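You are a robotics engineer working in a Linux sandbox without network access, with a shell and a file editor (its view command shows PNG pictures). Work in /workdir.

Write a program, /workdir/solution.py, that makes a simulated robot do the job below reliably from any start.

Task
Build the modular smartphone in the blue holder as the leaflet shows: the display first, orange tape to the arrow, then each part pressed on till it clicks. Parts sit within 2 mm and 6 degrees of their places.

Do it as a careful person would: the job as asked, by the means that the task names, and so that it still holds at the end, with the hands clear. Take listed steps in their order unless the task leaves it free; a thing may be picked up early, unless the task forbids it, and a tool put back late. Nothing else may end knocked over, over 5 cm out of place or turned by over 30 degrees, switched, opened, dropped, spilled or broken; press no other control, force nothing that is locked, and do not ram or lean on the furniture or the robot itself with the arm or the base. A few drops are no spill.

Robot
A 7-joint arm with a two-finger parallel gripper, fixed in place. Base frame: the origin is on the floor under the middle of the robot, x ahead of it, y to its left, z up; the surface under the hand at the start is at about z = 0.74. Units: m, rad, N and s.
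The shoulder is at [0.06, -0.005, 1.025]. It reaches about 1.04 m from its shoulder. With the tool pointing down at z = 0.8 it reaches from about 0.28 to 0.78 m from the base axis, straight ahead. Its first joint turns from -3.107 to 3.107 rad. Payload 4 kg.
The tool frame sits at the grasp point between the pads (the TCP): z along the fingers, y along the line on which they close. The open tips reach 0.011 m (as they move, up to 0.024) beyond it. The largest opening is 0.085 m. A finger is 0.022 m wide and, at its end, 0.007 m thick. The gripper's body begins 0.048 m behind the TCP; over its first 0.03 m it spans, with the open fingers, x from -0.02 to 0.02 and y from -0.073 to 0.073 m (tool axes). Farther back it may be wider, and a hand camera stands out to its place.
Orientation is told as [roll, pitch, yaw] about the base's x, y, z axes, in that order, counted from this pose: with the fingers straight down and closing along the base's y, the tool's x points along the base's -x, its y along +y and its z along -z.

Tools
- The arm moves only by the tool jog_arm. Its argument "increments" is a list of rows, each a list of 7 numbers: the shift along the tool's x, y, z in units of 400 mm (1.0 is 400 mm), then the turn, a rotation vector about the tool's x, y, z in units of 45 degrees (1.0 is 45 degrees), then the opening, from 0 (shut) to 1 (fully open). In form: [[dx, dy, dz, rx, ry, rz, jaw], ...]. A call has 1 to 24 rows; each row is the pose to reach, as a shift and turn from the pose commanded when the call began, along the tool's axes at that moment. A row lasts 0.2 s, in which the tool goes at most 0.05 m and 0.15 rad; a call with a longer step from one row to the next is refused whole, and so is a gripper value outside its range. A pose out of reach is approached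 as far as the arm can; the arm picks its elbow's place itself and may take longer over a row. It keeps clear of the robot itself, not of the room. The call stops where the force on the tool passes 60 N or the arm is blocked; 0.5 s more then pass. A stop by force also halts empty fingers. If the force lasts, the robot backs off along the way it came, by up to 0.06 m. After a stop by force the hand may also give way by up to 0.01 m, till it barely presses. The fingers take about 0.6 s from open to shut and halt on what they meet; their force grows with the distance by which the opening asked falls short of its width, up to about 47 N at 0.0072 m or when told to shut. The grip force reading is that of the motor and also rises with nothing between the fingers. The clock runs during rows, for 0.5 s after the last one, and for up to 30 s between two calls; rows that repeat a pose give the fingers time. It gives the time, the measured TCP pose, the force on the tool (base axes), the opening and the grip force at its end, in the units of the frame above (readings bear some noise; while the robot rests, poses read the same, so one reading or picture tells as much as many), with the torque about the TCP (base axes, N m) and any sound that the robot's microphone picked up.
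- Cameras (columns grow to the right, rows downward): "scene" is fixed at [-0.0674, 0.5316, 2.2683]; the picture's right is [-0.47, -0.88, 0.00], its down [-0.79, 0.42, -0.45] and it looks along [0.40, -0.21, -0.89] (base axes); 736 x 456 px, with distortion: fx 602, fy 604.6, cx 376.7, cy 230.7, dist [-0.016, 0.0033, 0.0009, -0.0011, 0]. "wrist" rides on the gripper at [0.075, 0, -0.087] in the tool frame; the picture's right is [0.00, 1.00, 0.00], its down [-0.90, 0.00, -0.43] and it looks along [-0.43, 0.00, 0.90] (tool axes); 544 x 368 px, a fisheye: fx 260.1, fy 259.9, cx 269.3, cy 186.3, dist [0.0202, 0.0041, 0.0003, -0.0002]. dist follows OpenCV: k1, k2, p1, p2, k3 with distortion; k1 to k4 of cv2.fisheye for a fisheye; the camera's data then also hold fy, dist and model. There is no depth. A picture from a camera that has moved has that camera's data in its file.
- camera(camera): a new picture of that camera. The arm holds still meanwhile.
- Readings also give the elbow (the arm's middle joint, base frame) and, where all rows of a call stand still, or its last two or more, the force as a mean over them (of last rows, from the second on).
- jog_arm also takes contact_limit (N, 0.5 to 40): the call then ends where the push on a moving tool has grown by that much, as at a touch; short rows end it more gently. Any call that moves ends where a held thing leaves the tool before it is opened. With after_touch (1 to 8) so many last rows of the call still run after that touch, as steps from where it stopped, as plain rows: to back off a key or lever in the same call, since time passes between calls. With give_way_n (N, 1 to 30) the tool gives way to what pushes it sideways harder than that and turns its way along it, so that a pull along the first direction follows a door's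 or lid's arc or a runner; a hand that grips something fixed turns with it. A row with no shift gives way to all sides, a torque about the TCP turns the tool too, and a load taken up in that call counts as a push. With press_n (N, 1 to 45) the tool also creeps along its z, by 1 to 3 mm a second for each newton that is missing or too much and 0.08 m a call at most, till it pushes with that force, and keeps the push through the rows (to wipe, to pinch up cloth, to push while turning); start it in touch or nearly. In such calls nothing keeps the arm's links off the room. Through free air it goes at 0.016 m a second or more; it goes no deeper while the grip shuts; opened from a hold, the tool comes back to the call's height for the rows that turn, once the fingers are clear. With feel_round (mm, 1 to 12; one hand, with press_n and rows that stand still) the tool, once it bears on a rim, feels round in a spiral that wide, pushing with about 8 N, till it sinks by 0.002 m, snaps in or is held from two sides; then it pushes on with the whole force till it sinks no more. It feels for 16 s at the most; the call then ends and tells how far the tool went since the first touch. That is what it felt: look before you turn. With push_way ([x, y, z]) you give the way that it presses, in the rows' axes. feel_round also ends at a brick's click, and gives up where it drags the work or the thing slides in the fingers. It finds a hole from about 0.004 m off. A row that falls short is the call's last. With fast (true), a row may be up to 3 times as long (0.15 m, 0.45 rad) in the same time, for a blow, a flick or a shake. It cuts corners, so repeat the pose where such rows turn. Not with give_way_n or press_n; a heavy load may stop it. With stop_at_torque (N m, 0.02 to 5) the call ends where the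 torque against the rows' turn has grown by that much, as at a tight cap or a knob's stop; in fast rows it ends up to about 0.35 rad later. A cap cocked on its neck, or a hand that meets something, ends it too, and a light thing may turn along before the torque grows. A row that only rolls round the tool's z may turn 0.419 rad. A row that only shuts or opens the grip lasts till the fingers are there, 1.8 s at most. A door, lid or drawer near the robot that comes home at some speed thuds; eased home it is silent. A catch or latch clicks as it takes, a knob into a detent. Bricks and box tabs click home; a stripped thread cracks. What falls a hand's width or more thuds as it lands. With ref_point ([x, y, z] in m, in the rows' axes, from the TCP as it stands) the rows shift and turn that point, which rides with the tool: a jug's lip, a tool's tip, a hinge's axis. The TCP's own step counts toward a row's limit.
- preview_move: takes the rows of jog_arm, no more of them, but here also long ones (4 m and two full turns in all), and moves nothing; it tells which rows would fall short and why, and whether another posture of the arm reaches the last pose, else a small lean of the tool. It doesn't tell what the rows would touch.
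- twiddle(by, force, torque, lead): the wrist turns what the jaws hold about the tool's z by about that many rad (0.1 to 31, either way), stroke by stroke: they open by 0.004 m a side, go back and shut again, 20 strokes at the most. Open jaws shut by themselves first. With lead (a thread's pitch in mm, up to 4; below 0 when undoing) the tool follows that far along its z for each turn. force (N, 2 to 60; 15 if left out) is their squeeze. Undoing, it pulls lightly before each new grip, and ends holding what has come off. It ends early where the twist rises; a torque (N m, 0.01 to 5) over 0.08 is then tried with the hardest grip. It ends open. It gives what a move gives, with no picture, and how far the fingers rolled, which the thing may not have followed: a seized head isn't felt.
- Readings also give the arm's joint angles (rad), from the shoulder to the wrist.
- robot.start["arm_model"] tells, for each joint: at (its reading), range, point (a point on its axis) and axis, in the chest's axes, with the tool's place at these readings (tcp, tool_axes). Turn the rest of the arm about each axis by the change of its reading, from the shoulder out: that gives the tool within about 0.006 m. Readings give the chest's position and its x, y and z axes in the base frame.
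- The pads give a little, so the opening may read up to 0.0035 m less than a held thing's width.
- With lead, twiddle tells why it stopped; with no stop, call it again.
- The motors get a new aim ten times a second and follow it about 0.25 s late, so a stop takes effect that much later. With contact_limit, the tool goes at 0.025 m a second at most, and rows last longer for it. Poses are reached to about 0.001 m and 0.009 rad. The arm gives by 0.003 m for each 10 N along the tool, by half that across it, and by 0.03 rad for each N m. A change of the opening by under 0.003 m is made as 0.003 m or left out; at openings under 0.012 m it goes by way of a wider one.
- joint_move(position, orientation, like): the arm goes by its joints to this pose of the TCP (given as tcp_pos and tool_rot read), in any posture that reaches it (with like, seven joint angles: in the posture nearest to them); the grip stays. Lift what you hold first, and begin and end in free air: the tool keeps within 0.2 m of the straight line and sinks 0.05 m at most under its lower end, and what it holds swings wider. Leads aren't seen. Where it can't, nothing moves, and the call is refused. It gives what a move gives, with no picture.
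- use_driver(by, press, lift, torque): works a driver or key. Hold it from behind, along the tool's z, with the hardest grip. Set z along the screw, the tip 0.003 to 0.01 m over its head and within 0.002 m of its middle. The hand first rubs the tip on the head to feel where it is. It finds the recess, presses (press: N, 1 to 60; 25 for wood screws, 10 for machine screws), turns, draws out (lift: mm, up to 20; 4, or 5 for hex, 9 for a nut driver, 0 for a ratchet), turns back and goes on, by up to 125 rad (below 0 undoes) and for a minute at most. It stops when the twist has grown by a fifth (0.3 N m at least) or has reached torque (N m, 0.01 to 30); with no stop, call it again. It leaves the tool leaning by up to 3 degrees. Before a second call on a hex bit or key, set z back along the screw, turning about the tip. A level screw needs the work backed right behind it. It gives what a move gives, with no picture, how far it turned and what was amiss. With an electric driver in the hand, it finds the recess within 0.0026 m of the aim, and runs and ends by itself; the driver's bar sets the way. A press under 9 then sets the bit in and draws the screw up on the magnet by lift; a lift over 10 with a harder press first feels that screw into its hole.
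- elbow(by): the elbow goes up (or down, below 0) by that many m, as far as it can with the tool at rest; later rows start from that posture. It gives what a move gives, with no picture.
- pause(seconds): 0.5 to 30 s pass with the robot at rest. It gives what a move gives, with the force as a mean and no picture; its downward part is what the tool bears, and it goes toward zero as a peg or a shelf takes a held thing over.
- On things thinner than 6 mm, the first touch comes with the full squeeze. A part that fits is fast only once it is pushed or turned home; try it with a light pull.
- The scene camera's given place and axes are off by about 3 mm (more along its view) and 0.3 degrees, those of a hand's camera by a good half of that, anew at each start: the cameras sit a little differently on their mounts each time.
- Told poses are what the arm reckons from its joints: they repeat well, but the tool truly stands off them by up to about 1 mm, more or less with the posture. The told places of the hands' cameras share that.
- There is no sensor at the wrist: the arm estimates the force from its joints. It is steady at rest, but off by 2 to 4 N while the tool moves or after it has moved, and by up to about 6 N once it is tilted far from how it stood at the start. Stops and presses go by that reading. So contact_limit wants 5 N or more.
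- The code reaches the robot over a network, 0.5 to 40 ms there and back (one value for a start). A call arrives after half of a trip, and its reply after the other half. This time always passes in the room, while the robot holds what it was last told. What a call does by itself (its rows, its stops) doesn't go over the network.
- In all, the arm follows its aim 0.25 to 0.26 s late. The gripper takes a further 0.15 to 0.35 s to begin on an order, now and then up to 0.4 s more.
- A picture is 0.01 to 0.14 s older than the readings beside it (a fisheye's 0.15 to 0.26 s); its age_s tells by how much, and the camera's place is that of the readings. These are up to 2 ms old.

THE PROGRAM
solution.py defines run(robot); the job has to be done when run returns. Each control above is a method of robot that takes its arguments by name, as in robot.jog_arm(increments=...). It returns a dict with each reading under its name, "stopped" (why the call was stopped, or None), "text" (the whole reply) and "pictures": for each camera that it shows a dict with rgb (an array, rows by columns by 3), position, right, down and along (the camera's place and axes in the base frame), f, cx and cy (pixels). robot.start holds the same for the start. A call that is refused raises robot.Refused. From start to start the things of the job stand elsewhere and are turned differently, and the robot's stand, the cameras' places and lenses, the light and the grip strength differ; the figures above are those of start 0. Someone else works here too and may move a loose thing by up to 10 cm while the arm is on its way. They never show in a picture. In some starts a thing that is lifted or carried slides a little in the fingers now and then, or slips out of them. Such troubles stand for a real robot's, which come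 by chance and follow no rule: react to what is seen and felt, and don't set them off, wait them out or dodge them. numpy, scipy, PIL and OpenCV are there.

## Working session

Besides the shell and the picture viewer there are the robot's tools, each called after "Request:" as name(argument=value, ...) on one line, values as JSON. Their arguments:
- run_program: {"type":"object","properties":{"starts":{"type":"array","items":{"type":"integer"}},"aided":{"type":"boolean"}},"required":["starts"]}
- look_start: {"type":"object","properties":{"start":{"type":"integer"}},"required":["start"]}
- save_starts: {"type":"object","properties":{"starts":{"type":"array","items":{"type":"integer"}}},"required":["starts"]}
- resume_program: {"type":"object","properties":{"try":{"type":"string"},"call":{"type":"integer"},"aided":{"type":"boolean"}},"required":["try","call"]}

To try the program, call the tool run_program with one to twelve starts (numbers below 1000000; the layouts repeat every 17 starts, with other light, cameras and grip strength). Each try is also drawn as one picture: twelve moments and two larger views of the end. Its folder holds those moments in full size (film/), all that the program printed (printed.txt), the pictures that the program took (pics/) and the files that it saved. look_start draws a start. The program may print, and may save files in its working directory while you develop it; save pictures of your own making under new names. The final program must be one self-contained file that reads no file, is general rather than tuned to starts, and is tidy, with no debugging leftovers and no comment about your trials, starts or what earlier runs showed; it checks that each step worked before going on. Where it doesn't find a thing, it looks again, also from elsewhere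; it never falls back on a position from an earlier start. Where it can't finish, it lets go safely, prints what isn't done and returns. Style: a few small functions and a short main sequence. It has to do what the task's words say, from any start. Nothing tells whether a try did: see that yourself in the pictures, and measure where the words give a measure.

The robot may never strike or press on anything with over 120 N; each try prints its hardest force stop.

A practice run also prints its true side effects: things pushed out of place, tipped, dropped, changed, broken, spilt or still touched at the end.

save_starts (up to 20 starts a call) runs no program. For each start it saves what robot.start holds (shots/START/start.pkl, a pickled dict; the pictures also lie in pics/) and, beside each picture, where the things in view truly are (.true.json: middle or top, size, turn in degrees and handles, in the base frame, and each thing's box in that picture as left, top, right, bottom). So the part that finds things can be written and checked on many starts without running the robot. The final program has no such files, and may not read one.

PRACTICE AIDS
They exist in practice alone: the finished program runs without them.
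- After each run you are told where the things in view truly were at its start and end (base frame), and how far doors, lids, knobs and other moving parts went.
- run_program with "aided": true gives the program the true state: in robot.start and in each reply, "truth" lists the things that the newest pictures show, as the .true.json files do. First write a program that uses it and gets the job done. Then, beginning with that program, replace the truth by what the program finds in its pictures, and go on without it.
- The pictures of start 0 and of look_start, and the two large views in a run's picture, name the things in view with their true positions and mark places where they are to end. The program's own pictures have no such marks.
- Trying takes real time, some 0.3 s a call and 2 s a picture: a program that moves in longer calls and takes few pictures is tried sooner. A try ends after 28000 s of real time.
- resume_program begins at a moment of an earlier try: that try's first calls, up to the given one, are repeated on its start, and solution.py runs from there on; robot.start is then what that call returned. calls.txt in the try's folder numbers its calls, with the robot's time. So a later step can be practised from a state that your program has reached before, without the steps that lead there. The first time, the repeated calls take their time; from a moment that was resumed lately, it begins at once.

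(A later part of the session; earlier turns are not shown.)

```bash
cd /workdir && cat mk.sh && wc -l src/*.py && cat src/a_geometry.py src/b_pictures.py src/c_shapes.py
```

```text
#!/bin/bash
cd /workdir
if [ "$1" = final ]; then cat src/[a-z]_*.py > solution.py; else cat src/[a-z]_*.py dev/wrap.py $1 > solution.py; fi
python3 -c "import ast;ast.parse(open('solution.py').read())"; wc -l solution.py
  113 src/a_geometry.py
  134 src/b_pictures.py
  231 src/c_shapes.py
   35 src/d_parts.py
  103 src/e_hand.py
   84 src/f_holder.py
  134 src/g_bench.py
   98 src/h_grips.py
  130 src/i_task.py
 1062 total
import numpy as np
import cv2
from collections import namedtuple
from itertools import islice, product
from scipy.optimize import least_squares
from scipy.spatial import cKDTree
from scipy.spatial.distance import cdist
from scipy.spatial.transform import Rotation as Rot

# ---------------------------------------------------------------- geometry

MM = 0.001
OPEN = 0.085
TABLE, MAT, STAND = 0.740, 0.745, 0.752
UP = np.array([0.0, 0.0, 1.0])
STILL = np.zeros(3)
TOOL_DOWN = np.diag([-1.0, 1.0, -1.0])
SHOULDER = np.array([0.06, -0.005, 1.025])
WRIST_BEHIND_TCP, EASY_REACH, FULL_REACH = 0.3095, 0.702, 0.726
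CAMERA_AT = np.array([0.0751, 0.0, -0.0874])
CAMERA_AXES = np.array([[0, 1, 0], [-0.90283, 0, -0.43], [-0.43, 0, 0.90283]]).T


class Pose(namedtuple('Pose', 'centre axes')):
    """Where a thing is: its middle, and its own axes as columns."""

    def place(self, points):
        return self.centre + points @ self.axes.T

    def moved(self, shift, turn=STILL):
        return Pose(self.centre + shift, Rot.from_rotvec(turn).as_matrix() @ self.axes)

    def carrying(self, inner):
        """The pose of a thing whose pose within this one is given."""
        return Pose(self.place(inner.centre), self.axes @ inner.axes)

    def within(self, outer):
        return Pose((self.centre - outer.centre) @ outer.axes, outer.axes.T @ self.axes)

    def turn_to(self, other):
        return Rot.from_matrix(other.axes @ self.axes.T).as_rotvec()

    @property
    def yaw(self):
        return heading(self.axes[:, 0])

    @property
    def tilt(self):
        return np.arccos(np.clip(self.axes[2, 2], -1, 1))


def about(axis, angle):
    return Rot.from_euler(axis, angle).as_matrix()


def tool_axes(angles):
    return Rot.from_euler('xyz', angles).as_matrix() @ TOOL_DOWN


def tool_angles(tool):
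    """Roll, pitch and yaw, the yaw counted so that the wrist gets there without winding up."""
    roll, pitch, yaw = Rot.from_matrix(tool.axes @ TOOL_DOWN).as_euler('xyz')
    away = heading(tool.centre - SHOULDER)
    return np.array([roll, pitch, away + (yaw - away) % (2 * np.pi)])


def wrap(angle, period=2 * np.pi):
    return (angle + period / 2) % period - period / 2


def heading(vector):
    return np.arctan2(vector[1], vector[0])


def at_height(p, z):
    return np.array([p[0], p[1], z])


def apart(p, q):
    """Horizontal distance."""
    return np.linalg.norm((p - q)[..., :2], axis=-1)


def grid(*ranges):
    return np.stack(np.meshgrid(*ranges), -1).reshape(-1, len(ranges))


def tip_reach(opening):
    """How far the fingertips stand out beyond the TCP at this opening."""
    return np.sqrt(0.0575 ** 2 - (opening / 2 - 0.0055) ** 2) - 0.033


def hand_hull(opening):
    """The corners of the fingertips, the knuckles and the wrist with its camera, in the tool's axes."""
    tips, knuckles = opening / 2 + 0.007, opening / 3 + 0.045
    return np.vstack([grid([-0.011, 0.011], [-tips, tips], [tip_reach(opening)]),
                      grid([-0.02, 0.02], [-knuckles, knuckles], [-0.05]),
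                      grid([-0.045, 0.095], [-0.035, 0.035], [-0.085])])


def box(size):
    return grid(*[[-0.5, 0.5]] * 3) * size


def strain(tool):
    """0 for a pose within easy reach, up to 1 with the arm nearly stretched, 9 or more out of reach."""
    wound = abs(tool_angles(tool)[2] - heading(tool.centre - SHOULDER) - np.pi)
    wrist = tool.place(-WRIST_BEHIND_TCP * UP)
    cramped = apart(wrist, SHOULDER) < (0.23 if wrist[2] > SHOULDER[2] else 0.3)
    stretch = max(0, (np.linalg.norm(wrist - SHOULDER) - EASY_REACH) / (FULL_REACH - EASY_REACH))
    return stretch + 9 * (wound > 2.5 or cramped or stretch > 1)


# ---------------------------------------------------------------- pictures

# Each colour's RGB in plain light and under glare, when the mat is (144, 160, 143).
COLOURS = {
    'mat': ((144, 160, 143), (172, 190, 171)), 'table': ((175, 160, 127), (200, 184, 150)),
    'black': ((45, 44, 43), (90, 88, 85)), 'slate': ((70, 70, 73), (120, 122, 125)),
    'grey': ((190, 189, 186), (245, 243, 238)),
    'orange': ((215, 118, 55), (245, 172, 118)), 'copper': ((200, 118, 55), (235, 212, 140)),
    'gold': ((215, 180, 90), (235, 228, 185)), 'red': ((178, 68, 62), (205, 115, 108)),
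    'blue': ((62, 98, 160), (110, 170, 220)), 'purple': ((105, 72, 140), (140, 112, 172)),
    'green': ((50, 95, 62), (108, 138, 116)), 'teal': ((45, 138, 132), (100, 190, 186)),
}
COLOUR_NAMES = [*COLOURS, 'dark', 'light', 'glass', 'ground']
GROUND = COLOUR_NAMES.index('ground')
MAT_HUE, TABLE_HUE = np.array([-0.105, -0.115]), np.array([0.09, -0.23])


def colour_table():
    """For each colour name, how well each RGB value (at 6 bits a channel) agrees with it."""
    def lab(rgb):
        return cv2.cvtColor(np.float32(np.clip(rgb, 0, 255) / 255)[None], cv2.COLOR_RGB2Lab)[0] * [0.4, 1, 1]

    values = np.indices((64, 64, 64)).reshape(3, -1).T * 4 + 2
    gaps = []
    for plain, glaring in np.array(list(COLOURS.values())):
        looks = [np.linspace(0.5 * plain, plain, 8)] + [np.linspace(plain, glaring, 12) * k for k in (0.9, 1, 1.12)]
        gaps.append(cdist(lab(values), lab(np.vstack(looks)), 'sqeuclidean').min(1))
    table = np.exp((np.min(gaps, 0) - gaps) / 25 - np.array(gaps) / 1500)
    brightness = values @ [0.3, 0.6, 0.1]
    darkness = np.clip((135 - brightness) / 40, 0, 1)
    return np.float32([*table, darkness, np.clip((brightness - 80) / 40, 0, 1), table[2:5].max(0), table[:2].max(0)])


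AGREEMENT = colour_table()


def hues(rgb):
    logs = np.log(cv2.blur(np.float32(rgb), (5, 5)) + 1)
    return logs[..., [0, 2]] - logs[..., [1]]


def white_balance(rgb):
    """The channel gains that give both the mats and the table their known hues."""
    seen, casts = cKDTree(hues(rgb)[::3, ::3].reshape(-1, 2)), grid(*[np.arange(-0.35, 0.35, 0.01)] * 2)
    counts = [seen.query_ball_point(hue + casts, 0.025, return_length=True) + 1 for hue in (MAT_HUE, TABLE_HUE)]
    return np.exp(-np.insert(casts[np.prod(counts, 0).argmax()], 1, 0))


class Picture:
    """A picture of the hand camera, with the poses of camera and tool."""

    def __init__(self, data, mount, gains, opening):
        self.data = data
        self.told = Rot.from_matrix(np.array([data['right'], data['down'], data['along']]).T).as_matrix()
        axes = self.told @ CAMERA_AXES.T
        self.tool = Pose(data['position'] - axes @ CAMERA_AT, axes)
        self.set_mount(mount)
        rgb = data['rgb'] * gains
        rgb[data['rgb'].min(2) > 235] = 255
        ground = np.linalg.norm(hues(rgb)[:, :, None] - [MAT_HUE, TABLE_HUE], axis=-1).min(-1) < 0.04
        self.rgb = np.float32(rgb * 160 / np.median(rgb[ground, 1] if ground.any() else 160))
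        levels = np.clip(cv2.resize(self.rgb, None, fx=2, fy=2), 0, 255).astype(np.int32) // 4
        self.codes = levels @ np.int32([4096, 64, 1])
        self.clear = self.clear_view(opening)
        self.holder = np.zeros_like(self.clear)

    def set_mount(self, mount):
        self.eye = self.data['position'] + self.told @ mount[:3]
        self.axes = self.told @ Rot.from_rotvec(mount[3:]).as_matrix()

    def project(self, points):
        d, k = self.data, self.data['dist'].tolist()
        x, y, z = np.moveaxis((points - self.eye.astype(points.dtype)) @ self.axes.astype(points.dtype), -1, 0)
        r = np.hypot(x, y) + 1e-12
        t = np.arctan2(r, z)
        t2 = t * t
        s = t * (1 + t2 * (k[0] + t2 * (k[1] + t2 * (k[2] + t2 * k[3])))) / r
        return np.stack([d['cx'] + d['f'] * x * s, d['cy'] + d['fy'] * y * s], -1)

    def clear_view(self, opening):
        """Mask, at twice the picture's size, of what neither the gripper nor the lens rim hides."""
        mask = np.zeros(self.codes.shape, np.uint8)
        cv2.circle(mask, (int(2 * self.data['cx']), int(2 * self.data['cy'])), int(2.06 * self.data['f']), 1, -1)
        inner, tip = opening / 2 - 0.5 * MM, tip_reach(opening) + MM
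        boxes = [grid([-0.03, 0.03], [-0.07, 0.07], [-0.06, -0.045])]
        for side in (-1, 1):
            finger = grid([-0.012, 0.012], [side * inner, side * (inner + 0.009)], [-0.02, tip])
            knuckle = grid([-0.02, 0.02], [side * inner, side * (inner + 0.035)], [-0.05, tip - 0.035])
            boxes += [finger, knuckle]
        mask[[0, -1]] = mask[:, [0, -1]] = 0
        return mask.astype(bool) & ~np.any([self.cover(self.tool.place(corners)) for corners in boxes], 0)

    def cover(self, corners):
        """Mask of what a convex thing with these corners covers."""
        hull = cv2.convexHull(np.int32(2 * self.project(corners)))
        return cv2.fillConvexPoly(np.zeros(self.codes.shape, np.uint8), hull, 1).astype(bool)

    def cells(self, points):
        pixels = (2 * self.project(points) + 1).astype(np.int32)
        return pixels[..., 1].clip(0, len(self.codes) - 1), pixels[..., 0].clip(0, self.codes.shape[1] - 1)

    def shows(self, points, colours):
        """How well the picture agrees with these colours at these points, and which points are in clear view.
        The holder and all on it count as ground."""
        cells = self.cells(points)
        return np.maximum(AGREEMENT[colours, self.codes[cells]], (colours == GROUND) & self.holder[cells]), self.clear[cells]

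    def clutter(self, points):
        """How uneven the picture is at these points: 0 on bare ground, 1 on edges."""
        slopes = [np.linalg.norm(self.edge_probe(points, step) - self.edge_probe(points, -step), axis=-1) for step in np.eye(2) * 2]
        return np.where(self.clear[self.cells(points)], np.clip(np.hypot(*slopes) / 30 - 0.3, 0, 1), 0.2).mean()

    def edge_probe(self, points, step):
        return cv2.remap(self.rgb, np.float32(self.project(points) + step)[None], None, cv2.INTER_LINEAR)[0]

    def edges(self, points, tangents, reach):
        """The strongest near edge within reach (pixels) of each point: its pixel, its normal, and whether there is one."""
        pixels = self.project(points)
        along = self.project(points + tangents * 1e-4) - pixels
        along /= np.linalg.norm(along, axis=1, keepdims=True) + 1e-12
        across = along[:, ::-1] * [1, -1]
        steps = np.arange(-reach - 1, reach + 1.01, 0.25)
        lines = pixels[:, None] + steps[:, None] * across[:, None]
        profile = np.mean([cv2.remap(self.rgb, np.float32(lines + side * along[:, None]), None, cv2.INTER_CUBIC)
                           for side in (-0.7, 0, 0.7)], 0)
        slope = np.linalg.norm(profile[:, 6:] - profile[:, :-6], axis=2)
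        peaks = (slope[:, 1:-1] >= slope[:, :-2]) & (slope[:, 1:-1] >= slope[:, 2:])
        best = (slope[:, 1:-1] * peaks * np.exp(-(steps[4:-4] / reach) ** 2)).argmax(1) + 1
        before, peak, after = (slope[np.arange(len(best)), best + k] for k in (-1, 0, 1))
        shift = steps[best + 3] + 0.25 * np.clip(0.5 * (before - after) / np.minimum(before - 2 * peak + after, -1e-6), -1, 1)
        found = (peak >= np.maximum(before, after)) & (peak > 10) & self.clear[self.cells(points)]
        return pixels + across * shift[:, None], across, found


# ---------------------------------------------------------------- shapes, and finding them in pictures

Layer = namedtuple('Layer', 'colour length width radius u v bottom top', defaults=(0, 0, None, None))
UPRIGHT = [np.eye(3)]
LYING = np.array([2 * MM, 2 * MM, 2 * MM, 0, 0, 0.1])
LEANING = np.array([2 * MM, 2 * MM, 2 * MM, 0.15, 0.15, 0.1])


def disc(colour, across, u=0, v=0, **heights):
    return Layer(colour, across, across, across / 2, u, v, **heights)


def outside(layer, points):
    """Signed distance from a layer's outline."""
    excess = np.abs(points[:, :2] - [layer.u, layer.v]) - [layer.length / 2, layer.width / 2] + layer.radius
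    return np.linalg.norm(np.maximum(excess, 0), axis=1) + np.minimum(excess.max(1), 0) - layer.radius


def outline(layer, count):
    """Points evenly spread round a layer, with their outward normals."""
    angles = (np.arange(201) + 0.5) * np.pi / 100
    circle = np.c_[np.cos(angles), np.sin(angles)]
    core = np.array([layer.length, layer.width]) / 2 - layer.radius
    dense = np.sign(circle) * core + layer.radius * circle
    way = np.r_[0, np.cumsum(np.linalg.norm(np.diff(dense, axis=0), axis=1))]
    points = np.array([np.interp((np.arange(count) + 0.5) / count * way[-1], way, c) for c in dense.T]).T
    normals = points - points.clip(-core, core)
    normals /= np.linalg.norm(normals, axis=1, keepdims=True)
    return np.c_[points + [layer.u, layer.v], np.zeros(count)], np.c_[normals, np.zeros(count)]


class Shape:
    """A body and the layers on its top (in mm), as sample points round its middle (in m).

    A sample is a row: a point, the normal of a face that must be in view, the normal of one that must not,
    then a tangent (edges) or the number of its layer (spots).
    """

    def __init__(self, height, body, *layers):
        self.size = np.array([body.length, body.width, height]) * MM
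        self.round = body.radius * 2 == body.length
        self.middle = UP * height / 2
        self.pitch = np.clip(self.size[:2].min() / 6, 2 * MM, 6 * MM)
        body = body._replace(bottom=body.bottom or 0, top=body.top or height)
        self.layers = [body] + [layer._replace(top=layer.top or body.top) for layer in layers]
        self.colours = np.array([COLOUR_NAMES.index(layer.colour) for layer in self.layers])
        self.edges = np.vstack([self.rim(layer) for layer in self.layers] + [self.corners(body)])
        self.spots, self.shares = self.faces()
        self.around = self.surround(body)

    def rows(self, points, *columns):
        return np.hstack([(points - self.middle) * MM] + [np.broadcast_to(c, (len(points), np.shape(c)[-1])) for c in columns])

    def rim(self, layer):
        """The edges round a layer's top and, if it is thick, round its underside."""
        points, normals = outline(layer, int(np.clip((layer.length + layer.width) * 0.8, 12, 72)))
        tangents, top = np.cross(UP, normals), points + UP * layer.top
        rows = [self.rows(top, UP, -UP, tangents)]
        if layer.bottom is not None:
            bottom = points + UP * layer.bottom
            rows += [self.rows(top, normals, UP, tangents),
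                     self.rows(bottom, normals, -UP, tangents), self.rows(bottom, -UP, UP, tangents)]
        return np.vstack(rows)

    def corners(self, body):
        """The upright edges of a box, or those of a cylinder's silhouette."""
        step = np.pi / (16 if self.round else 4)
        angles, heights = grid(np.arange(step, 2 * np.pi, 2 * step), np.linspace(body.bottom, body.top, 7)[1::2]).T
        before, own, after = (about('z', angles + turn)[:, :, 0] for turn in (-step, 0, step))
        core = np.array([body.length / 2 - body.radius, body.width / 2 - body.radius, 0])
        points = np.sign(own) * core + own * body.radius + np.outer(heights, UP)
        return np.vstack([self.rows(points, before, after if self.round else -before, UP), self.rows(points, after, before, UP)])

    def surround(self, body):
        """Points just outside the body's silhouette."""
        points, normals = outline(body, 32)
        rows = []
        for height, face in ((body.top, UP), (body.bottom, -UP)):
            beyond = points + UP * height + 1.8 * (normals + face)
            rows += [self.rows(beyond, face, normals, [0]), self.rows(beyond, normals, face, [0])]
        return np.vstack(rows)

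    def faces(self):
        """Spots on the layers, the underside and the sides, and the share of the top that each layer takes."""
        body = self.layers[0]
        points = grid(np.linspace(-0.5, 0.5, 61) * body.length, np.linspace(-0.5, 0.5, 47) * body.width, [0])
        points = np.random.default_rng(0).permutation(points)
        gaps = np.array([outside(layer, points) for layer in self.layers])
        rows, shares = [], []
        for number, layer in enumerate(self.layers):
            margin = np.minimum(-gaps[number], gaps[number + 1:].min(0, initial=99))
            shares.append(np.mean(margin > 0))
            own = points[margin > min(margin.max() * 0.5, 1.5)][:12 if number else 30]
            rows.append(self.rows(own + UP * layer.top, UP, -UP, [number]))
        sides, normals = outline(body, 40)
        rows += [self.rows(points[gaps[0] < -1.5][:30] + UP * body.bottom, -UP, UP, [0]),
                 self.rows(sides + UP * (body.bottom + body.top) / 2, normals, -normals, [0])]
        return np.vstack(rows), np.array(shares)

    @property
    def rests(self):
        """The ways in which it can lie on level ground: upright, upside down and, unless it is large, on a side."""
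        sides = [about('x', np.pi / 2), about('y', np.pi / 2), about('x', -np.pi / 2), about('y', -np.pi / 2)]
        return [np.eye(3), about('x', np.pi)] + sides[:1 if self.round else 4 * (self.size[:2].min() < 0.02)]

    def half_height(self, axes):
        return np.abs(axes[2]) @ self.size / 2


def in_view(samples, eyes):
    """Which samples count from these eye points (in the shape's own axes)."""
    def facing(normals):
        return eyes @ normals.T > (samples[:, :3] * normals).sum(1)

    return facing(samples[:, 3:6]) & ~facing(samples[:, 6:9])


def likeness(shape, pictures, centres, axes):
    """From 0 to 1 for each pose (all with the same side up): its layers show their colours, with bare ground around."""
    spots = shape.spots[shape.spots[:, 3:6] @ axes[0, 2] > 0.6]
    layers = spots[:, 9].astype(int)
    numbers = np.unique(layers)
    scores = 0
    for picture in pictures:
        def shown(samples, colours):
            agree, clear = picture.shows(np.float32(samples[:, :3] @ axes.transpose(0, 2, 1) + centres[:, None]), colours)
            return agree * clear + 0.4 * ~clear

        agree = shown(spots, shape.colours[layers])
        agree = np.array([agree[:, layers == number].mean(1) for number in numbers])
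        body, ground = shown(shape.around, np.array([shape.colours[0], GROUND])[:, None, None])
        due = in_view(shape.around, np.einsum('ni,nij->nj', picture.eye - centres, axes))
        around = ((0.5 * (1 - body) + 0.5 * ground) * due).sum(1) / due.sum(1)
        scores += np.average(agree, 0, shape.shares[numbers]) * (0.35 + 0.65 * agree.mean(0)) * around
    return scores / len(pictures)


def search(shape, pictures, places, rests):
    """The likeliest poses of a shape that rests in one of these ways at one of these places, with their marks, best first."""
    pitch = shape.pitch
    seeds = []
    for rest in rests:
        centres = places + UP * shape.half_height(rest)
        probes = centres[:, None] + grid([-1, 0, 1], [-1, 0, 1], [0]) * pitch
        colours = np.unique(shape.colours[shape.colours < len(COLOURS)])[:, None, None]
        shown = [(agree.max(0) * clear).mean(1) for agree, clear in (picture.shows(probes, colours) for picture in pictures)]
        centres = centres[np.mean(shown, 0) > 0.3]
        yaws = [0] if shape.round and abs(rest[2, 2]) > 0.9 else np.arange(0, 2 * np.pi, 2 * pitch / shape.size.max())
        for turn in about('z', yaws) @ rest if len(centres) else []:
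            scores = likeness(shape, pictures, centres, np.broadcast_to(turn, (len(centres), 3, 3)))
            seeds += [(scores[k], Pose(centres[k], turn)) for k in np.argsort(-scores)[:20] if scores[k] > 0.1]
    kept = []
    for _, pose in sorted(seeds, key=lambda seed: -seed[0]):
        rivals = [other for other in kept if apart(other.centre, pose.centre) < 3.5 * pitch]
        if len(kept) < 6 + 4 * len(rests) and len(rivals) < 2 + 2 * len(rests) \
                and all(np.trace(other.axes.T @ pose.axes) < 2 for other in rivals):
            kept.append(pose)
    return ranked(shape, [climb(shape, pictures, pose) for pose in kept], pictures, LYING)


def ranked(shape, poses, pictures, freedom):
    """Fit and grade each of these poses; gives marks and poses, best first."""
    poses = [fit(shape, pose, pictures, freedom) for pose in poses]
    return sorted(((grade(shape, pose, pictures), pose) for pose in poses), key=lambda found: -found[0])


def polish(shape, pose, pictures, freedom):
    """Fit again from poses close by, and from its quarter turns, while that betters the mark; gives mark and pose."""
    mark = 0
    sizes = np.r_[[1.3 * MM] * 3, [3 * MM / shape.size.max()] * 3]
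    for _ in range(4):
        steps = [sign * step for step in np.diag(sizes)[freedom > 0] for sign in (1, -1)]
        poses = [Pose(pose.centre, pose.axes @ turn) for turn in about('z', np.arange(4) * np.pi / 2)]
        poses += [pose.moved(step[:3], step[3:]) for step in steps]
        before, (mark, pose) = mark, ranked(shape, poses, pictures, freedom)[0]
        if mark < before + 0.01:
            break
    return mark, pose


def climb(shape, pictures, pose):
    """Shift a pose, also along the first picture's line of sight, and turn it on the level till it is likeliest."""
    ray = (pose.centre - pictures[0].eye) / (pose.centre - pictures[0].eye)[2]
    scan = grid([0], [0], sorted(np.arange(-14, 24, 2) * MM, key=abs), [0])
    nudges = grid([0, -1, 1], [0, -1, 1], [0], [0, -1, 1]) * shape.pitch
    for steps in [nudges * 0.5, scan, nudges * 0.4, nudges * 0.25, scan, nudges * 0.2, nudges * 0.1, nudges * 0.05]:
        centres = pose.centre + steps[:, :3] * [1, 1, 0] + steps[:, 2:3] * ray
        axes = about('z', steps[:, 3] * 2 / shape.size.max()) @ pose.axes
        above = centres[:, 2] - shape.half_height(pose.axes) > TABLE - 3 * MM
        best = (likeness(shape, pictures, centres, axes) * above - np.abs(steps[:, 2])).argmax()
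        pose = Pose(centres[best], axes[best])
    return pose


def grade(shape, pose, pictures):
    """How well a pose explains the pictures' colours and edges, from 0 to 1."""
    due = sum(in_view(shape.edges, (picture.eye - pose.centre) @ pose.axes).sum() for picture in pictures)
    on_edge = np.exp(-edge_misfit(shape, pose, pictures, 1.5)(pose) ** 2).sum() / due
    return likeness(shape, pictures, pose.centre[None], pose.axes[None])[0] ** 0.7 * on_edge


def edge_misfit(shape, pose, pictures, reach):
    """Find the shape's edges near a pose; gives a function that tells how far they are from any pose's (pixels)."""
    matches = []
    for picture in pictures:
        edges = shape.edges[in_view(shape.edges, (picture.eye - pose.centre) @ pose.axes)]
        pixels, across, found = picture.edges(pose.place(edges[:, :3]), edges[:, 9:] @ pose.axes.T, reach)
        matches.append((picture, edges[found, :3], pixels[found], across[found]))
    return lambda other: np.concatenate([((picture.project(other.place(points)) - pixels) * across).sum(1)
                                         for picture, points, pixels, across in matches])


def fit(shape, pose, pictures, freedom):
    """Fit a pose to the edges in the pictures; freedom is how far it may shift and turn, along and about x, y, z."""
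    start, change = pose, np.zeros(6)

    def changed(x):
        return start.moved(*(x * freedom).reshape(2, 3))

    for reach in (3, 2, 1.5, 1.5):
        misfit = edge_misfit(shape, changed(change), pictures, reach)
        errors = misfit(changed(change))
        slopes = np.array([misfit(changed(change + step)) - errors for step in np.eye(6) * 0.01]).T / 0.01
        step = np.zeros(6)
        for _ in range(6):
            weighted = slopes.T / (1 + ((errors + slopes @ step) / 0.4) ** 2)
            step = -np.linalg.solve(weighted @ slopes + 0.1 * np.eye(6), weighted @ errors + 0.1 * change)
        change += step
    return changed(change)
```

```bash
cd /workdir && cat src/d_parts.py src/e_hand.py src/f_holder.py
```

```text
# ---------------------------------------------------------------- the holder and the parts, as the leaflet shows them

HOLDER = Shape(16, Layer('blue', 170, 96, 6.4, top=8), Layer('black', 122, 48, 4.3, bottom=8, top=16),
               *(disc('grey', 6.25, u, v, top=9.1) for u, v in grid([-78, 78], [-41, 41])))
ARROW = grid([74.5, 76, 77.5], [-1.5, 0, 1.5], [0]) * MM
TAPE = Layer('orange', 14, 30, 0.3, 50)
RING = Shape(4, disc('black', 13.6), disc('light', 11.4), disc('glass', 8.2))

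# seat: the place of the part's underside, in mm from the middle of the pad's top, u towards the arrow.
# across: the part's axis along which the jaws close. tips: the fingertips' height over its underside (mm).
Part = namedtuple('Part', 'name shape seat across tips turnable clicks', defaults=[True, True])
PARTS = [
    Part('display', Shape(2.7, Layer('black', 134, 60, 7), Layer('slate', 120, 50, 2), TAPE), (0, 0, 0), 1, -2, False, False),
    Part('core frame', Shape(4.6, Layer('grey', 134, 60, 7, top=2.3), TAPE, Layer('copper', 59, 9, 0.3, -10)), (0, 0, 2.7), 1, -1.5, False),
    Part('vibration motor', Shape(6, disc('grey', 12), disc('red', 7.6)), (-54, -18, 5), 0, 3),
    Part('charging port', Shape(6, Layer('blue', 16, 14, 0.8), Layer('grey', 6.4, 8.4, 0.3, -4.8)), (-54, -2, 5), 0, 3, False),
    Part('speaker', Shape(6, Layer('black', 16, 16, 1.2)), (-54, 16, 5), 0, 3),
    Part('module bracket', Shape(5, Layer('grey', 18, 53.5, 0.5, bottom=3.5, top=4.8)), (-54, 0, 8), 0, 0.5),
    Part('logic board', Shape(3, Layer('green', 41, 52, 0.8, top=1.6), Layer('purple', 4, 6, 0.3, 12.8, 17),
                              Layer('red', 4, 6, 0.3, 12.8, -16), Layer('copper', 4, 6, 0.3, -12.8, -2)), (42.7, 0, 5), 1, -1, False),
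    Part('SIM holder', Shape(5, Layer('grey', 12, 14, 0.8), Layer('gold', 8, 10, 0.3)), (29.9, -17, 7), 0, 2),
    Part('radio shield', Shape(5, Layer('copper', 12, 9, 0.8)), (29.9, -2, 7), 0, 2),
    Part('processor shield', Shape(5, Layer('grey', 12, 18, 0.8)), (29.9, 15, 7), 0, 2),
    Part('earpiece', Shape(5, Layer('red', 12, 16, 0.8), Layer('grey', 7, 12.5, 2)), (55.5, -16, 7), 0, 2),
    Part('zoom camera', Shape(5, Layer('gold', 12, 11, 0.8), disc('dark', 8.2)), (55.5, 1, 7), 0, 2),
    Part('wide camera', Shape(5, Layer('purple', 12, 14, 0.8), disc('dark', 9.4)), (55.5, 17, 7), 0, 2),
    Part('battery', Shape(6, Layer('grey', 56, 42, 1), Layer('gold', 4, 41, 0.3, 26)), (-10, 0, 5), 1, 3, False),
    Part('charging coil', Shape(5, Layer('black', 40, 45.6, 0.5, bottom=3.5), disc('copper', 36.4), disc('dark', 15)), (-12, 0, 8), 1, 1.5),
    Part('back shell', Shape(10, Layer('teal', 134, 60, 7), disc('dark', 8.5, 55.5, 17), disc('dark', 8.5, 55.5, 1)), (0, 0, 5), 1, 3, False),
    Part('camera bezel', Shape(4, Layer('grey', 17, 33, 3, top=3), disc('dark', 9, 0, 8), disc('dark', 9, 0, -8)), (55.5, 9, 15), 0, -1),
    Part('first lens ring', RING, (55.5, 17, 18), 0, 1.2),
    Part('second lens ring', RING, (55.5, 1, 18), 0, 1.2),
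]


# ---------------------------------------------------------------- the hand

class Unfinished(Exception):
    """The job cannot be carried on."""


class Hand:
    """Moves the tool by base-frame poses, takes pictures, and keeps the latest readings."""

    def __init__(self, robot):
        self.robot, self.reply = robot, robot.start
        self.opening, self.clicks = OPEN, 0
        self.mount, self.gains, self.offsets = np.zeros(6), None, []

    @property
    def pose(self):
        offset = np.mean(self.offsets, 0) if self.offsets else 0
        return Pose(np.array(self.reply['tcp_pos']) + offset, tool_axes(self.reply['tool_rot']))

    @property
    def push(self):
        return self.reply['wrist_force'][2]

    def holds(self, width):
        return self.reply['grasp_force'] > 4 and -4 * MM < self.reply['gripper_width'] - width < 1.5 * MM

    def note(self, reply):
        """Keep a reply and count its clicks; False if its move was stopped."""
        self.reply = reply
        self.clicks += 'snap' in str(reply.get('heard'))
        return not reply['stopped']

    def look(self):
        self.note(self.robot.pause(seconds=0.5))
        data = self.robot.camera(camera='wrist')['pictures']['wrist']
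        if self.gains is None:
            self.gains = white_balance(data['rgb'])
        picture = Picture(data, self.mount, self.gains, self.reply['gripper_width'])
        self.offsets.append(picture.tool.centre - self.reply['tcp_pos'])
        return picture

    def jog(self, steps, **options):
        """Run (shift, turn) steps, given in base axes from the present pose; False if they were stopped."""
        axes = self.pose.axes
        rows = [[*(shift @ axes / 0.4), *(turn @ axes / (np.pi / 4)), self.opening / OPEN] for shift, turn in steps]
        return self.note(self.robot.jog_arm(increments=np.array(rows).tolist(), **options))

    def set_opening(self, opening):
        self.opening = float(np.clip(opening, 0, OPEN))
        self.jog([(STILL, STILL)] * 3)

    def go(self, goal, step=0.04, **options):
        """Move in a straight line, by so much a row; False if the move was stopped."""
        for _ in range(8):
            now = self.pose
            shift, start, swing = goal.centre - now.centre, tool_angles(now), tool_angles(goal) - tool_angles(now)
            count = int(max(np.linalg.norm(shift) / step, np.abs(swing).sum() / 0.14)) + 1
            shares = np.minimum(np.arange(1, min(count + 1, 24) + 1) / count, 1)
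            steps = [(shift * s, now.turn_to(Pose(None, tool_axes(start + swing * s)))) for s in shares]
            if not self.jog(steps, **options):
                return False
            if count <= 24 and np.linalg.norm(goal.centre - self.pose.centre) < 4 * MM and np.abs(self.pose.turn_to(goal)).max() < 0.03:
                return True
        return False

    def settle(self, goal):
        """Take up the joints' slack till the tool stands at the goal, or bears on something."""
        rest = self.push
        for _ in range(7):
            shift, turn = goal.centre - self.pose.centre, self.pose.turn_to(goal)
            if np.abs(shift).max() < 0.4 * MM and np.abs(turn).max() < 0.007 or self.push > rest + 7:
                break
            self.jog([(0.8 * shift, 0.6 * turn * (np.abs(turn) > 0.004))])

    def rise(self, height):
        """Go straight up till the TCP is at least this high."""
        now = self.pose
        return now.centre[2] > height - 2 * MM or self.go(Pose(at_height(now.centre, height), now.axes), step=0.012)

    def press(self, goal, force, deepest=1.5 * MM):
        """Go down on a goal's line and push straight, against the arm's give, till a click, this force or this depth
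        under the goal. Gives the height over the goal at which it ended, and eases off."""
        arms = [goal.centre - SHOULDER, goal.centre - self.reply['elbow']]
        bends = [np.cross(arm, UP) / 1300 for arm in arms]
        give = sum(np.cross(bend, arm) for bend, arm in zip(bends, arms)) + 0.0003 * UP
        rest, clicks, aim, load = self.push, self.clicks, self.pose.centre[2], 0
        stride = give[2] * min(4, force / 2)
        for _ in range(60):
            height, push = self.pose.centre[2], self.push - rest
            if push > force or height < goal.centre[2] - deepest or self.clicks > clicks:
                break
            aim -= stride
            more = (max(0, (height - aim - stride / 2) / give[2]) if push > 2.5 else 0) - load
            shift = -give * more if load + more else 0.5 * (goal.centre - self.pose.centre)
            load += more
            if not self.jog([(at_height(shift, -stride), -sum(bends) * more)] * 2):
                break
        height = self.pose.centre[2]
        if not self.reply['stopped']:
            self.jog([(at_height(give * load, max(height - aim, 0)), sum(bends) * load)] * 2)
        return height - goal.centre[2]


# ---------------------------------------------------------------- finding the holder

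TRAVEL = 0.812
CALIBRATION_VIEWS = [(180, 0, (0, 0.11, 0.1)), (180, 0, (0, -0.11, 0.1)), (90, 0.1, (-0.08, 0, 0.1)), (90, 0, (0, 0, 0.08)),
                     (180, 0.5, (0, 0, 0.07)), (270, 0.45, (0, 0, 0.07)), (270, 0, (-0.1, 0, 0.1)), (270, 0, (0, 0, 0.08)),
                     (180, 0, (0, 0, 0.07))]


def viewpoint(p, yaw, pitch):
    """A tool pose at p, pitched otherwise and drawn in as far as the reach demands."""
    for extra, pull in grid([*np.arange(0, 0.55, 0.05), -0.1, -0.2, -0.3], np.arange(0, 0.3, 0.01)):
        tool = Pose(p - pull * at_height(p - SHOULDER, 0), tool_axes([0, pitch + extra, yaw]))
        if not strain(tool):
            return tool
    return Pose(p, tool_axes([0, 0, yaw]))


def area(centre, reach, pitch):
    span = np.arange(-reach, reach + 1e-9, pitch)
    places = grid(span, span, [0]) + centre
    return places[apart(places, centre) < reach]


def find_holder(hand):
    """Look for the blue holder from above, and from other places till it is seen."""
    hand.note(hand.robot.joint_move(position=[0.52, 0.12, 1.06], orientation=[0, 0.2, np.pi], like=[0.2, 0.3, 0, 1.2, 0, 1.3, 0]))
    for x, y in [(0.55, 0.0), (0.55, 0.3), (0.45, -0.25), (0.4, 0.15), (0.4, 0.45)]:
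        hand.go(viewpoint(np.array([x, y, 1.05]), np.pi, 0.35))
        picture = hand.look()
        found = search(HOLDER, [picture], area(at_height(picture.eye, TABLE), 0.4, HOLDER.pitch), UPRIGHT)
        if found and found[0][0] > 0.4:
            return found[0][1]
    raise Unfinished('the blue holder was not found')


def calibrate(hand, holder):
    """View the holder from all round and touch its pad; fits the camera's mount and gives the pose of the pad's top."""
    pictures = []
    for yaw, pitch, offset in CALIBRATION_VIEWS:
        hand.go(viewpoint(holder.centre + offset, np.radians(yaw), pitch))
        pictures.append(hand.look())
    holder = fit_mount(hand, holder, pictures, None)
    hand.set_opening(0)
    touch = Pose(holder.centre + UP * (8 * MM + tip_reach(0)), tool_axes([0, 0, np.pi]))
    hand.go(touch.moved(UP * 6 * MM), step=0.012)
    hand.settle(touch.moved(UP * 5 * MM))
    error = hand.press(touch, 7, deepest=5 * MM)
    hand.rise(TRAVEL)
    if abs(error) > 4.5 * MM:
        raise Unfinished("the holder's pad was not felt where it was seen")
    holder = fit_mount(hand, holder, pictures, holder.centre[2] + error)
    return towards_arrow(holder, pictures).moved(UP * 8 * MM)


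def fit_mount(hand, holder, pictures, height):
    """Fit the holder's pose and the camera's mount together; height is that of the holder's middle, if known."""
    def misfits(x):
        for picture in pictures:
            picture.set_mount(x[4:])
        known = 0 if height is None else (holder.centre[2] + x[2] - height) / (0.02 * MM)
        return np.r_[misfit(holder.moved(x[:3], UP * x[3])), known, x[4:] / scale[4:] * 0.3]

    scale = np.array([MM, MM, MM, 0.005] + [MM] * 3 + [0.005] * 3)
    for reach in (9, 6, 4, 3, 2, 1.5, 1.5):
        misfit = edge_misfit(HOLDER, holder, pictures, reach)
        start = np.r_[0, 0, 0 if height is None else height - holder.centre[2], 0, hand.mount]
        x = least_squares(misfits, start, x_scale=scale, loss='cauchy', f_scale=reach / 4).x
        misfits(x)
        holder, hand.mount = holder.moved(x[:3], UP * x[3]), x[4:]
    if grade(HOLDER, holder, pictures) < 0.25:
        raise Unfinished('the blue holder could not be measured')
    return holder


def towards_arrow(holder, pictures):
    """The holder's pose, with its long axis pointing to the end that bears the orange arrow."""
    ends = [holder, holder.moved(STILL, UP * np.pi)]
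    orange = [np.mean([np.prod(picture.shows(end.place(ARROW), COLOUR_NAMES.index('orange')), 0) for picture in pictures])
              for end in ends]
    if abs(orange[0] - orange[1]) < 0.15:
        raise Unfinished("the holder's arrow was not seen")
    return ends[np.argmax(orange)]
```

```bash
cd /workdir && cat src/g_bench.py src/h_grips.py
```

```text
# ---------------------------------------------------------------- finding the parts

SURE, LIKELY, POSSIBLE = 0.7, 0.5, 0.4
HOLDER_HULL = grid(np.linspace(-0.085, 0.085, 9), np.linspace(-0.048, 0.048, 5), [-0.016, 0])


class Bench:
    """The holder's pad, the parts fitted so far, and pictures of the bench in which to look for the others."""

    def __init__(self, hand):
        self.hand, self.fitted, self.close = hand, 0, []
        self.pad = calibrate(hand, find_holder(hand))
        self.survey(0)

    def seat(self, part):
        return self.pad.carrying(Pose(np.array(part.seat) * MM + UP * part.shape.size[2] / 2, np.eye(3)))

    def on_holder(self, points, margin):
        u, v, _ = np.abs((points - self.pad.centre) @ self.pad.axes).T
        return (u < 0.085 + margin) & (v < 0.048 + margin)

    def risk(self, tool, opening):
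        """0 if the arm reaches a pose with the hand clear of the leaflet and over the things on the bench, else more."""
        hull = tool.place(hand_hull(opening))
        x, _, z = (hull - self.pad.centre).T
        low = np.where(self.on_holder(hull, 0.025), 0.028, 0.003)[4:] - z[4:]
        return strain(tool) + 30 * max(0, *(x - 0.125 - 0.45 * z)) + 200 * max(0, *low)

    def look_from(self, tool):
        self.hand.rise(TRAVEL)
        self.hand.opening = OPEN
        self.hand.go(tool)
        picture = self.hand.look()
        picture.holder = picture.cover(self.pad.place(HOLDER_HULL))
        return picture

    def survey(self, shift):
        """Take pictures of the whole bench, from places shifted by so much."""
        sideways = np.array([0.3, 0.15, 0, -0.15, -0.3]) + shift
        stations = [(-0.2, y, 0.3) for y in sideways] + [(-0.03, y, 0.4) for y in sideways[::-1]]
        self.emptied = []
        self.pictures = [self.look_from(viewpoint(at_height(self.pad.centre + [x - abs(shift) / 2, y, 0], 0.87), np.pi, pitch))
                         for x, y, pitch in stations]

    def close_views(self, p, span):
        """Three pictures of a thing of this span at p: from the middle, and from both sides, where it glares less."""
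        side = np.copysign([0, 0.085, 0], self.hand.pose.centre[1] - p[1])
        pictures = []
        for aside in (side, -side, STILL):
            views = [(0.3 * pitch + 4 * back, Pose(at_height(p + aside - [np.sin(pitch) * 0.05 + back, 0, 0], TRAVEL + span / 7),
                                                   tool_axes([0, pitch, np.pi])))
                     for pitch, back in grid(np.arange(0, 0.8, 0.05), np.arange(0, 0.2, 0.02))]
            pictures.insert(0, self.look_from(min(views, key=lambda view: view[0] + self.risk(view[1], OPEN))[1]))
        return pictures

    def guesses(self, part, pictures, rests, holder_too):
        """Where these pictures seem to show a part, best first."""
        found = []
        for picture in pictures:
            places = area(at_height(picture.eye, MAT + 3 * MM), 0.22, part.shape.pitch)
            x, y, _ = (places - self.pad.centre).T
            places = places[(x > -0.25) & (x < 0.15) & (np.abs(y) < 0.45) & (holder_too | ~self.on_holder(places, 0))]
            found += search(part.shape, [picture], places, rests)
        seen = [] if holder_too else list(self.emptied)
        for mark, pose in sorted(found, key=lambda entry: -entry[0]):
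            if mark > 0.3 and all(apart(pose.centre, place) > 0.015 for place in seen):
                seen.append(pose.centre)
                yield pose.centre

    def inspect(self, part, p, reach):
        """Look closely for a part within reach of p; gives its mark, 0 if it is another part, and its pose."""
        shape = part.shape
        self.close = self.close_views(p, shape.size.max())
        places = area(p - UP * shape.size[2] / 2, reach + shape.size.max() / 4, shape.pitch)
        found = [entry for entry in search(shape, self.close, places, shape.rests) if not self.is_fitted(entry[1])]
        best = [next((entry for entry in found if (entry[1].tilt < 0.1) == upright), None) for upright in (True, False)]
        best = [polish(shape, entry[1], self.close, LYING) for entry in best if entry]
        if not best:
            return 0, None
        mark, pose = max(best, key=lambda entry: entry[0] * (1.2 if entry[1].tilt < 0.1 else 1))
        if mark < SURE:
            mark, pose = max((mark + 0.05, pose), polish(shape, pose, self.close, LEANING), key=lambda entry: entry[0])
        if self.is_fitted(pose) or (mark < SURE or pose.tilt > 0.1) and self.rival_mark(part, pose) > mark:
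            return 0, None
        return mark, pose

    def is_fitted(self, pose):
        """Whether this is where one of the small parts has been fitted."""
        return any(np.linalg.norm(pose.centre - self.seat(part).centre) < 3 * MM for part in PARTS[2:self.fitted])

    def rival_mark(self, part, pose):
        """The best mark that another loose part, standing upright, gets at this place in the close views."""
        marks = [0]
        for shape in {other.shape for other in PARTS[self.fitted:]} - {part.shape}:
            places = area(at_height(pose.centre, STAND), shape.size.max() / 2, shape.pitch)
            marks += [mark for mark, rival in search(shape, self.close, places, UPRIGHT)[:1]
                      if (np.abs(pose.within(rival).centre) < shape.size / 2 + [0, 0, 4 * MM]).all()]
        return max(marks)

    def leads(self, part, near):
        """Ever wider searches for a part, each as the places at which to look closely and how far round them."""
        if near is None:
            yield self.guesses(part, self.pictures, UPRIGHT, False), 0.02
            yield self.guesses(part, self.pictures, part.shape.rests, False), 0.02
        else:
            yield [near], 0.04
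            yield self.guesses(part, self.close, part.shape.rests, True), 0.02
        for shift in (0.04, -0.04, 0):
            self.survey(shift)
            yield self.guesses(part, self.pictures, part.shape.rests, True), 0.02

    def locate(self, part, near):
        """The pose of a part, measured in close views; near is about where it was let go, if it has been handled."""
        for places, reach in self.leads(part, near):
            best, pose = POSSIBLE, None
            for p in islice(places, 5):
                mark, seen = self.inspect(part, p, reach)
                if mark > LIKELY and apart(seen.centre, p) < 0.025:
                    return seen
                if mark > best:
                    best, pose = mark, seen
            if pose:
                mark, pose = self.inspect(part, pose.centre, 0.01)
                if mark > POSSIBLE:
                    return pose
        raise Unfinished(f'the {part.name} was not found')

    def free_place(self):
        """The barest place on the table in front of the holder."""
        places = at_height(self.pad.centre, TABLE) + grid([-0.11, -0.14], [0, -0.04, 0.04], [0])
        picture = min(self.pictures, key=lambda picture: apart(picture.eye, places[0]))
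        return min(places, key=lambda p: round(picture.clutter(area(p, 0.04, 2 * MM)), 2))


# ---------------------------------------------------------------- planning grips

# A way to move a part: the tool's poses where it takes it and puts it, the width gripped, and whether it goes to its seat.
Way = namedtuple('Way', 'take put width seats')
FINGER_EDGE = 0.011
RIGHTING_UP, RIGHTING_DOWN = np.radians([57, -47])


def forward(yaw):
    """The level direction from the fingers to the camera."""
    return tool_axes([0, 0, yaw])[:, 0]


def grip_at(spot, yaw, pitch, width, behind):
    """The tool pose with the fingertips' lowest corners so far behind a spot, and level with it."""
    axes = tool_axes([0, pitch, yaw])
    return Pose(spot - forward(yaw) * behind - axes @ [-FINGER_EDGE, 0, tip_reach(width)], axes)


def centred(pitch, gap):
    """How far behind a spot the fingertips' corners go for their middles, or edges so far over them, to be at it."""
    return min(FINGER_EDGE, gap / np.tan(pitch + 1e-6))


def grip_yaws(shape, pose, across):
    """The tool's yaws at which the jaws close along this axis of a part."""
    if shape.round and across < 2:
        level = abs(pose.axes[2, 2]) > 0.9
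        return np.arange(12) * np.pi / 6 if level else heading(pose.axes[:, 2]) + np.array([0, np.pi])
    return heading(pose.axes[:, across]) + np.array([0.5, 1.5]) * np.pi if abs(pose.axes[2, across]) < 0.6 else []


def tip_spot(part, pose, tips):
    """The spot under a part's middle at which the fingertips are so high over its underside, yet off the ground."""
    bottom = pose.centre[2] - part.shape.half_height(pose.axes)
    return at_height(pose.centre, bottom + (tips if abs(bottom - STAND) < 2.5 * MM else max(tips, 0.3 * MM)))


def seat_ways(bench, part, pose):
    """Ways to take an upright part straight to its seat, with their costs."""
    shape, seat = part.shape, bench.seat(part)
    width, length = shape.size[part.across], shape.size[1 - part.across]
    period = (np.pi / 2 if width == length else np.pi) if part.turnable else 2 * np.pi
    level = Pose(pose.centre, about('z', seat.yaw + wrap(pose.yaw - seat.yaw, period)))
    spot = tip_spot(part, pose, part.tips * MM)
    for yaw, pitch, along, flip in product(grip_yaws(shape, level, part.across), np.radians(np.arange(0, 56, 5)),
                                           [0, 0.15, 0.3, 0.38] if length > 0.1 else [0], [0, np.pi][:1 + part.turnable]):
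        if shape.round:
            level = Pose(pose.centre, about('z', yaw + (1 - part.across) * np.pi / 2))
        take = grip_at(spot, yaw, pitch, width, centred(pitch, (0.5 if shape.round else 1.2) * MM) + along * length)
        put = Pose(seat.centre, seat.axes @ about('z', flip)).carrying(take.within(level))
        yield pitch + 2 * along + 0.1 * flip * (not shape.round), Way(take, put, width, True)


def aside_ways(bench, part, pose):
    """Ways to put a part on the free table, on the way turning it towards upright if the grip allows, with their costs."""
    shape, place = part.shape, bench.free_place()
    spot, away = tip_spot(part, pose, 0.5 * MM), heading(place - SHOULDER)
    for across in (0, 2) if shape.round else range(3):
        width = shape.size[across]
        for yaw in grip_yaws(shape, pose, across) if 4.5 * MM < width < 0.07 else []:
            half = np.abs(forward(yaw) @ pose.axes) @ shape.size / 2
            facing = forward(yaw) @ pose.axes[:, 2]
            options = [(4, pitch, pitch, centred(pitch, MM)) for pitch in (0, 0.25, 0.5)]
            if facing > 0.6:
                options.append((1, 0, RIGHTING_UP, half + MM))
            elif facing < -0.6:
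                options.append((1.3, 0, RIGHTING_DOWN, 2 * FINGER_EDGE - half - MM))
            elif pose.axes[2, 2] < -0.8:
                options.append((0.3 + 20 * half, RIGHTING_UP, RIGHTING_DOWN, -0.5 * MM if shape.round else half - 3 * MM))
            for (cost, pitch, end, behind), slant in product(options, np.radians([45, -45, 60, -60, 75, -75])):
                take = grip_at(spot, yaw, pitch, width, behind)
                axes = tool_axes([0, end, away + slant + np.pi * (end >= 0)])
                inner = pose.within(take)
                lowest = (np.vstack([inner.place(box(shape.size)), hand_hull(width)]) @ axes[2]).min()
                put = Pose(at_height(place - axes @ inner.centre, TABLE - lowest), axes)
                next_take = grip_at(place, away + slant + np.pi, RIGHTING_UP, width, 0)
                yield cost + pitch + 0.1 * abs(slant) + bench.risk(next_take, width) / 9, Way(take, put, width, False)


def plan(bench, part, pose, failed):
    """The best way to move a part: in reach, with room for the fingers, and unlike the grips that have failed."""
    def cost(entry):
        own, (take, put, width, _) = entry
        prints = grid(np.linspace(-0.013, 0.013, 7), np.outer([-1, 1], width / 2 + np.array([4, 7, 10, 13]) * MM).ravel(), [0])
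        prints = Pose(take.place(UP * tip_reach(width)), tool_axes([0, 0, tool_angles(take)[2]])).place(prints)
        prints[:, 2] = pose.centre[2] - part.shape.half_height(pose.axes)
        clutter = np.mean([picture.clutter(prints) for picture in bench.close])
        repeats = sum(apart(take.centre, other.centre) < 0.03 and abs(take.axes[:, 1] @ other.axes[:, 1]) > 0.9 for other in failed)
        wound = sum(abs(tool_angles(tool)[2] - 3.9) for tool in (take, put))
        return own + 3 * clutter + 2.5 * repeats + 0.05 * wound + sum(bench.risk(tool, width + 8 * MM) for tool in (take, put))

    ways = [*aside_ways(bench, part, pose), *(seat_ways(bench, part, pose) if pose.tilt < 0.2 else [])]
    if not ways:
        raise Unfinished(f'the {part.name} lies so that it cannot be gripped')
    return min(ways, key=cost)[1]
```

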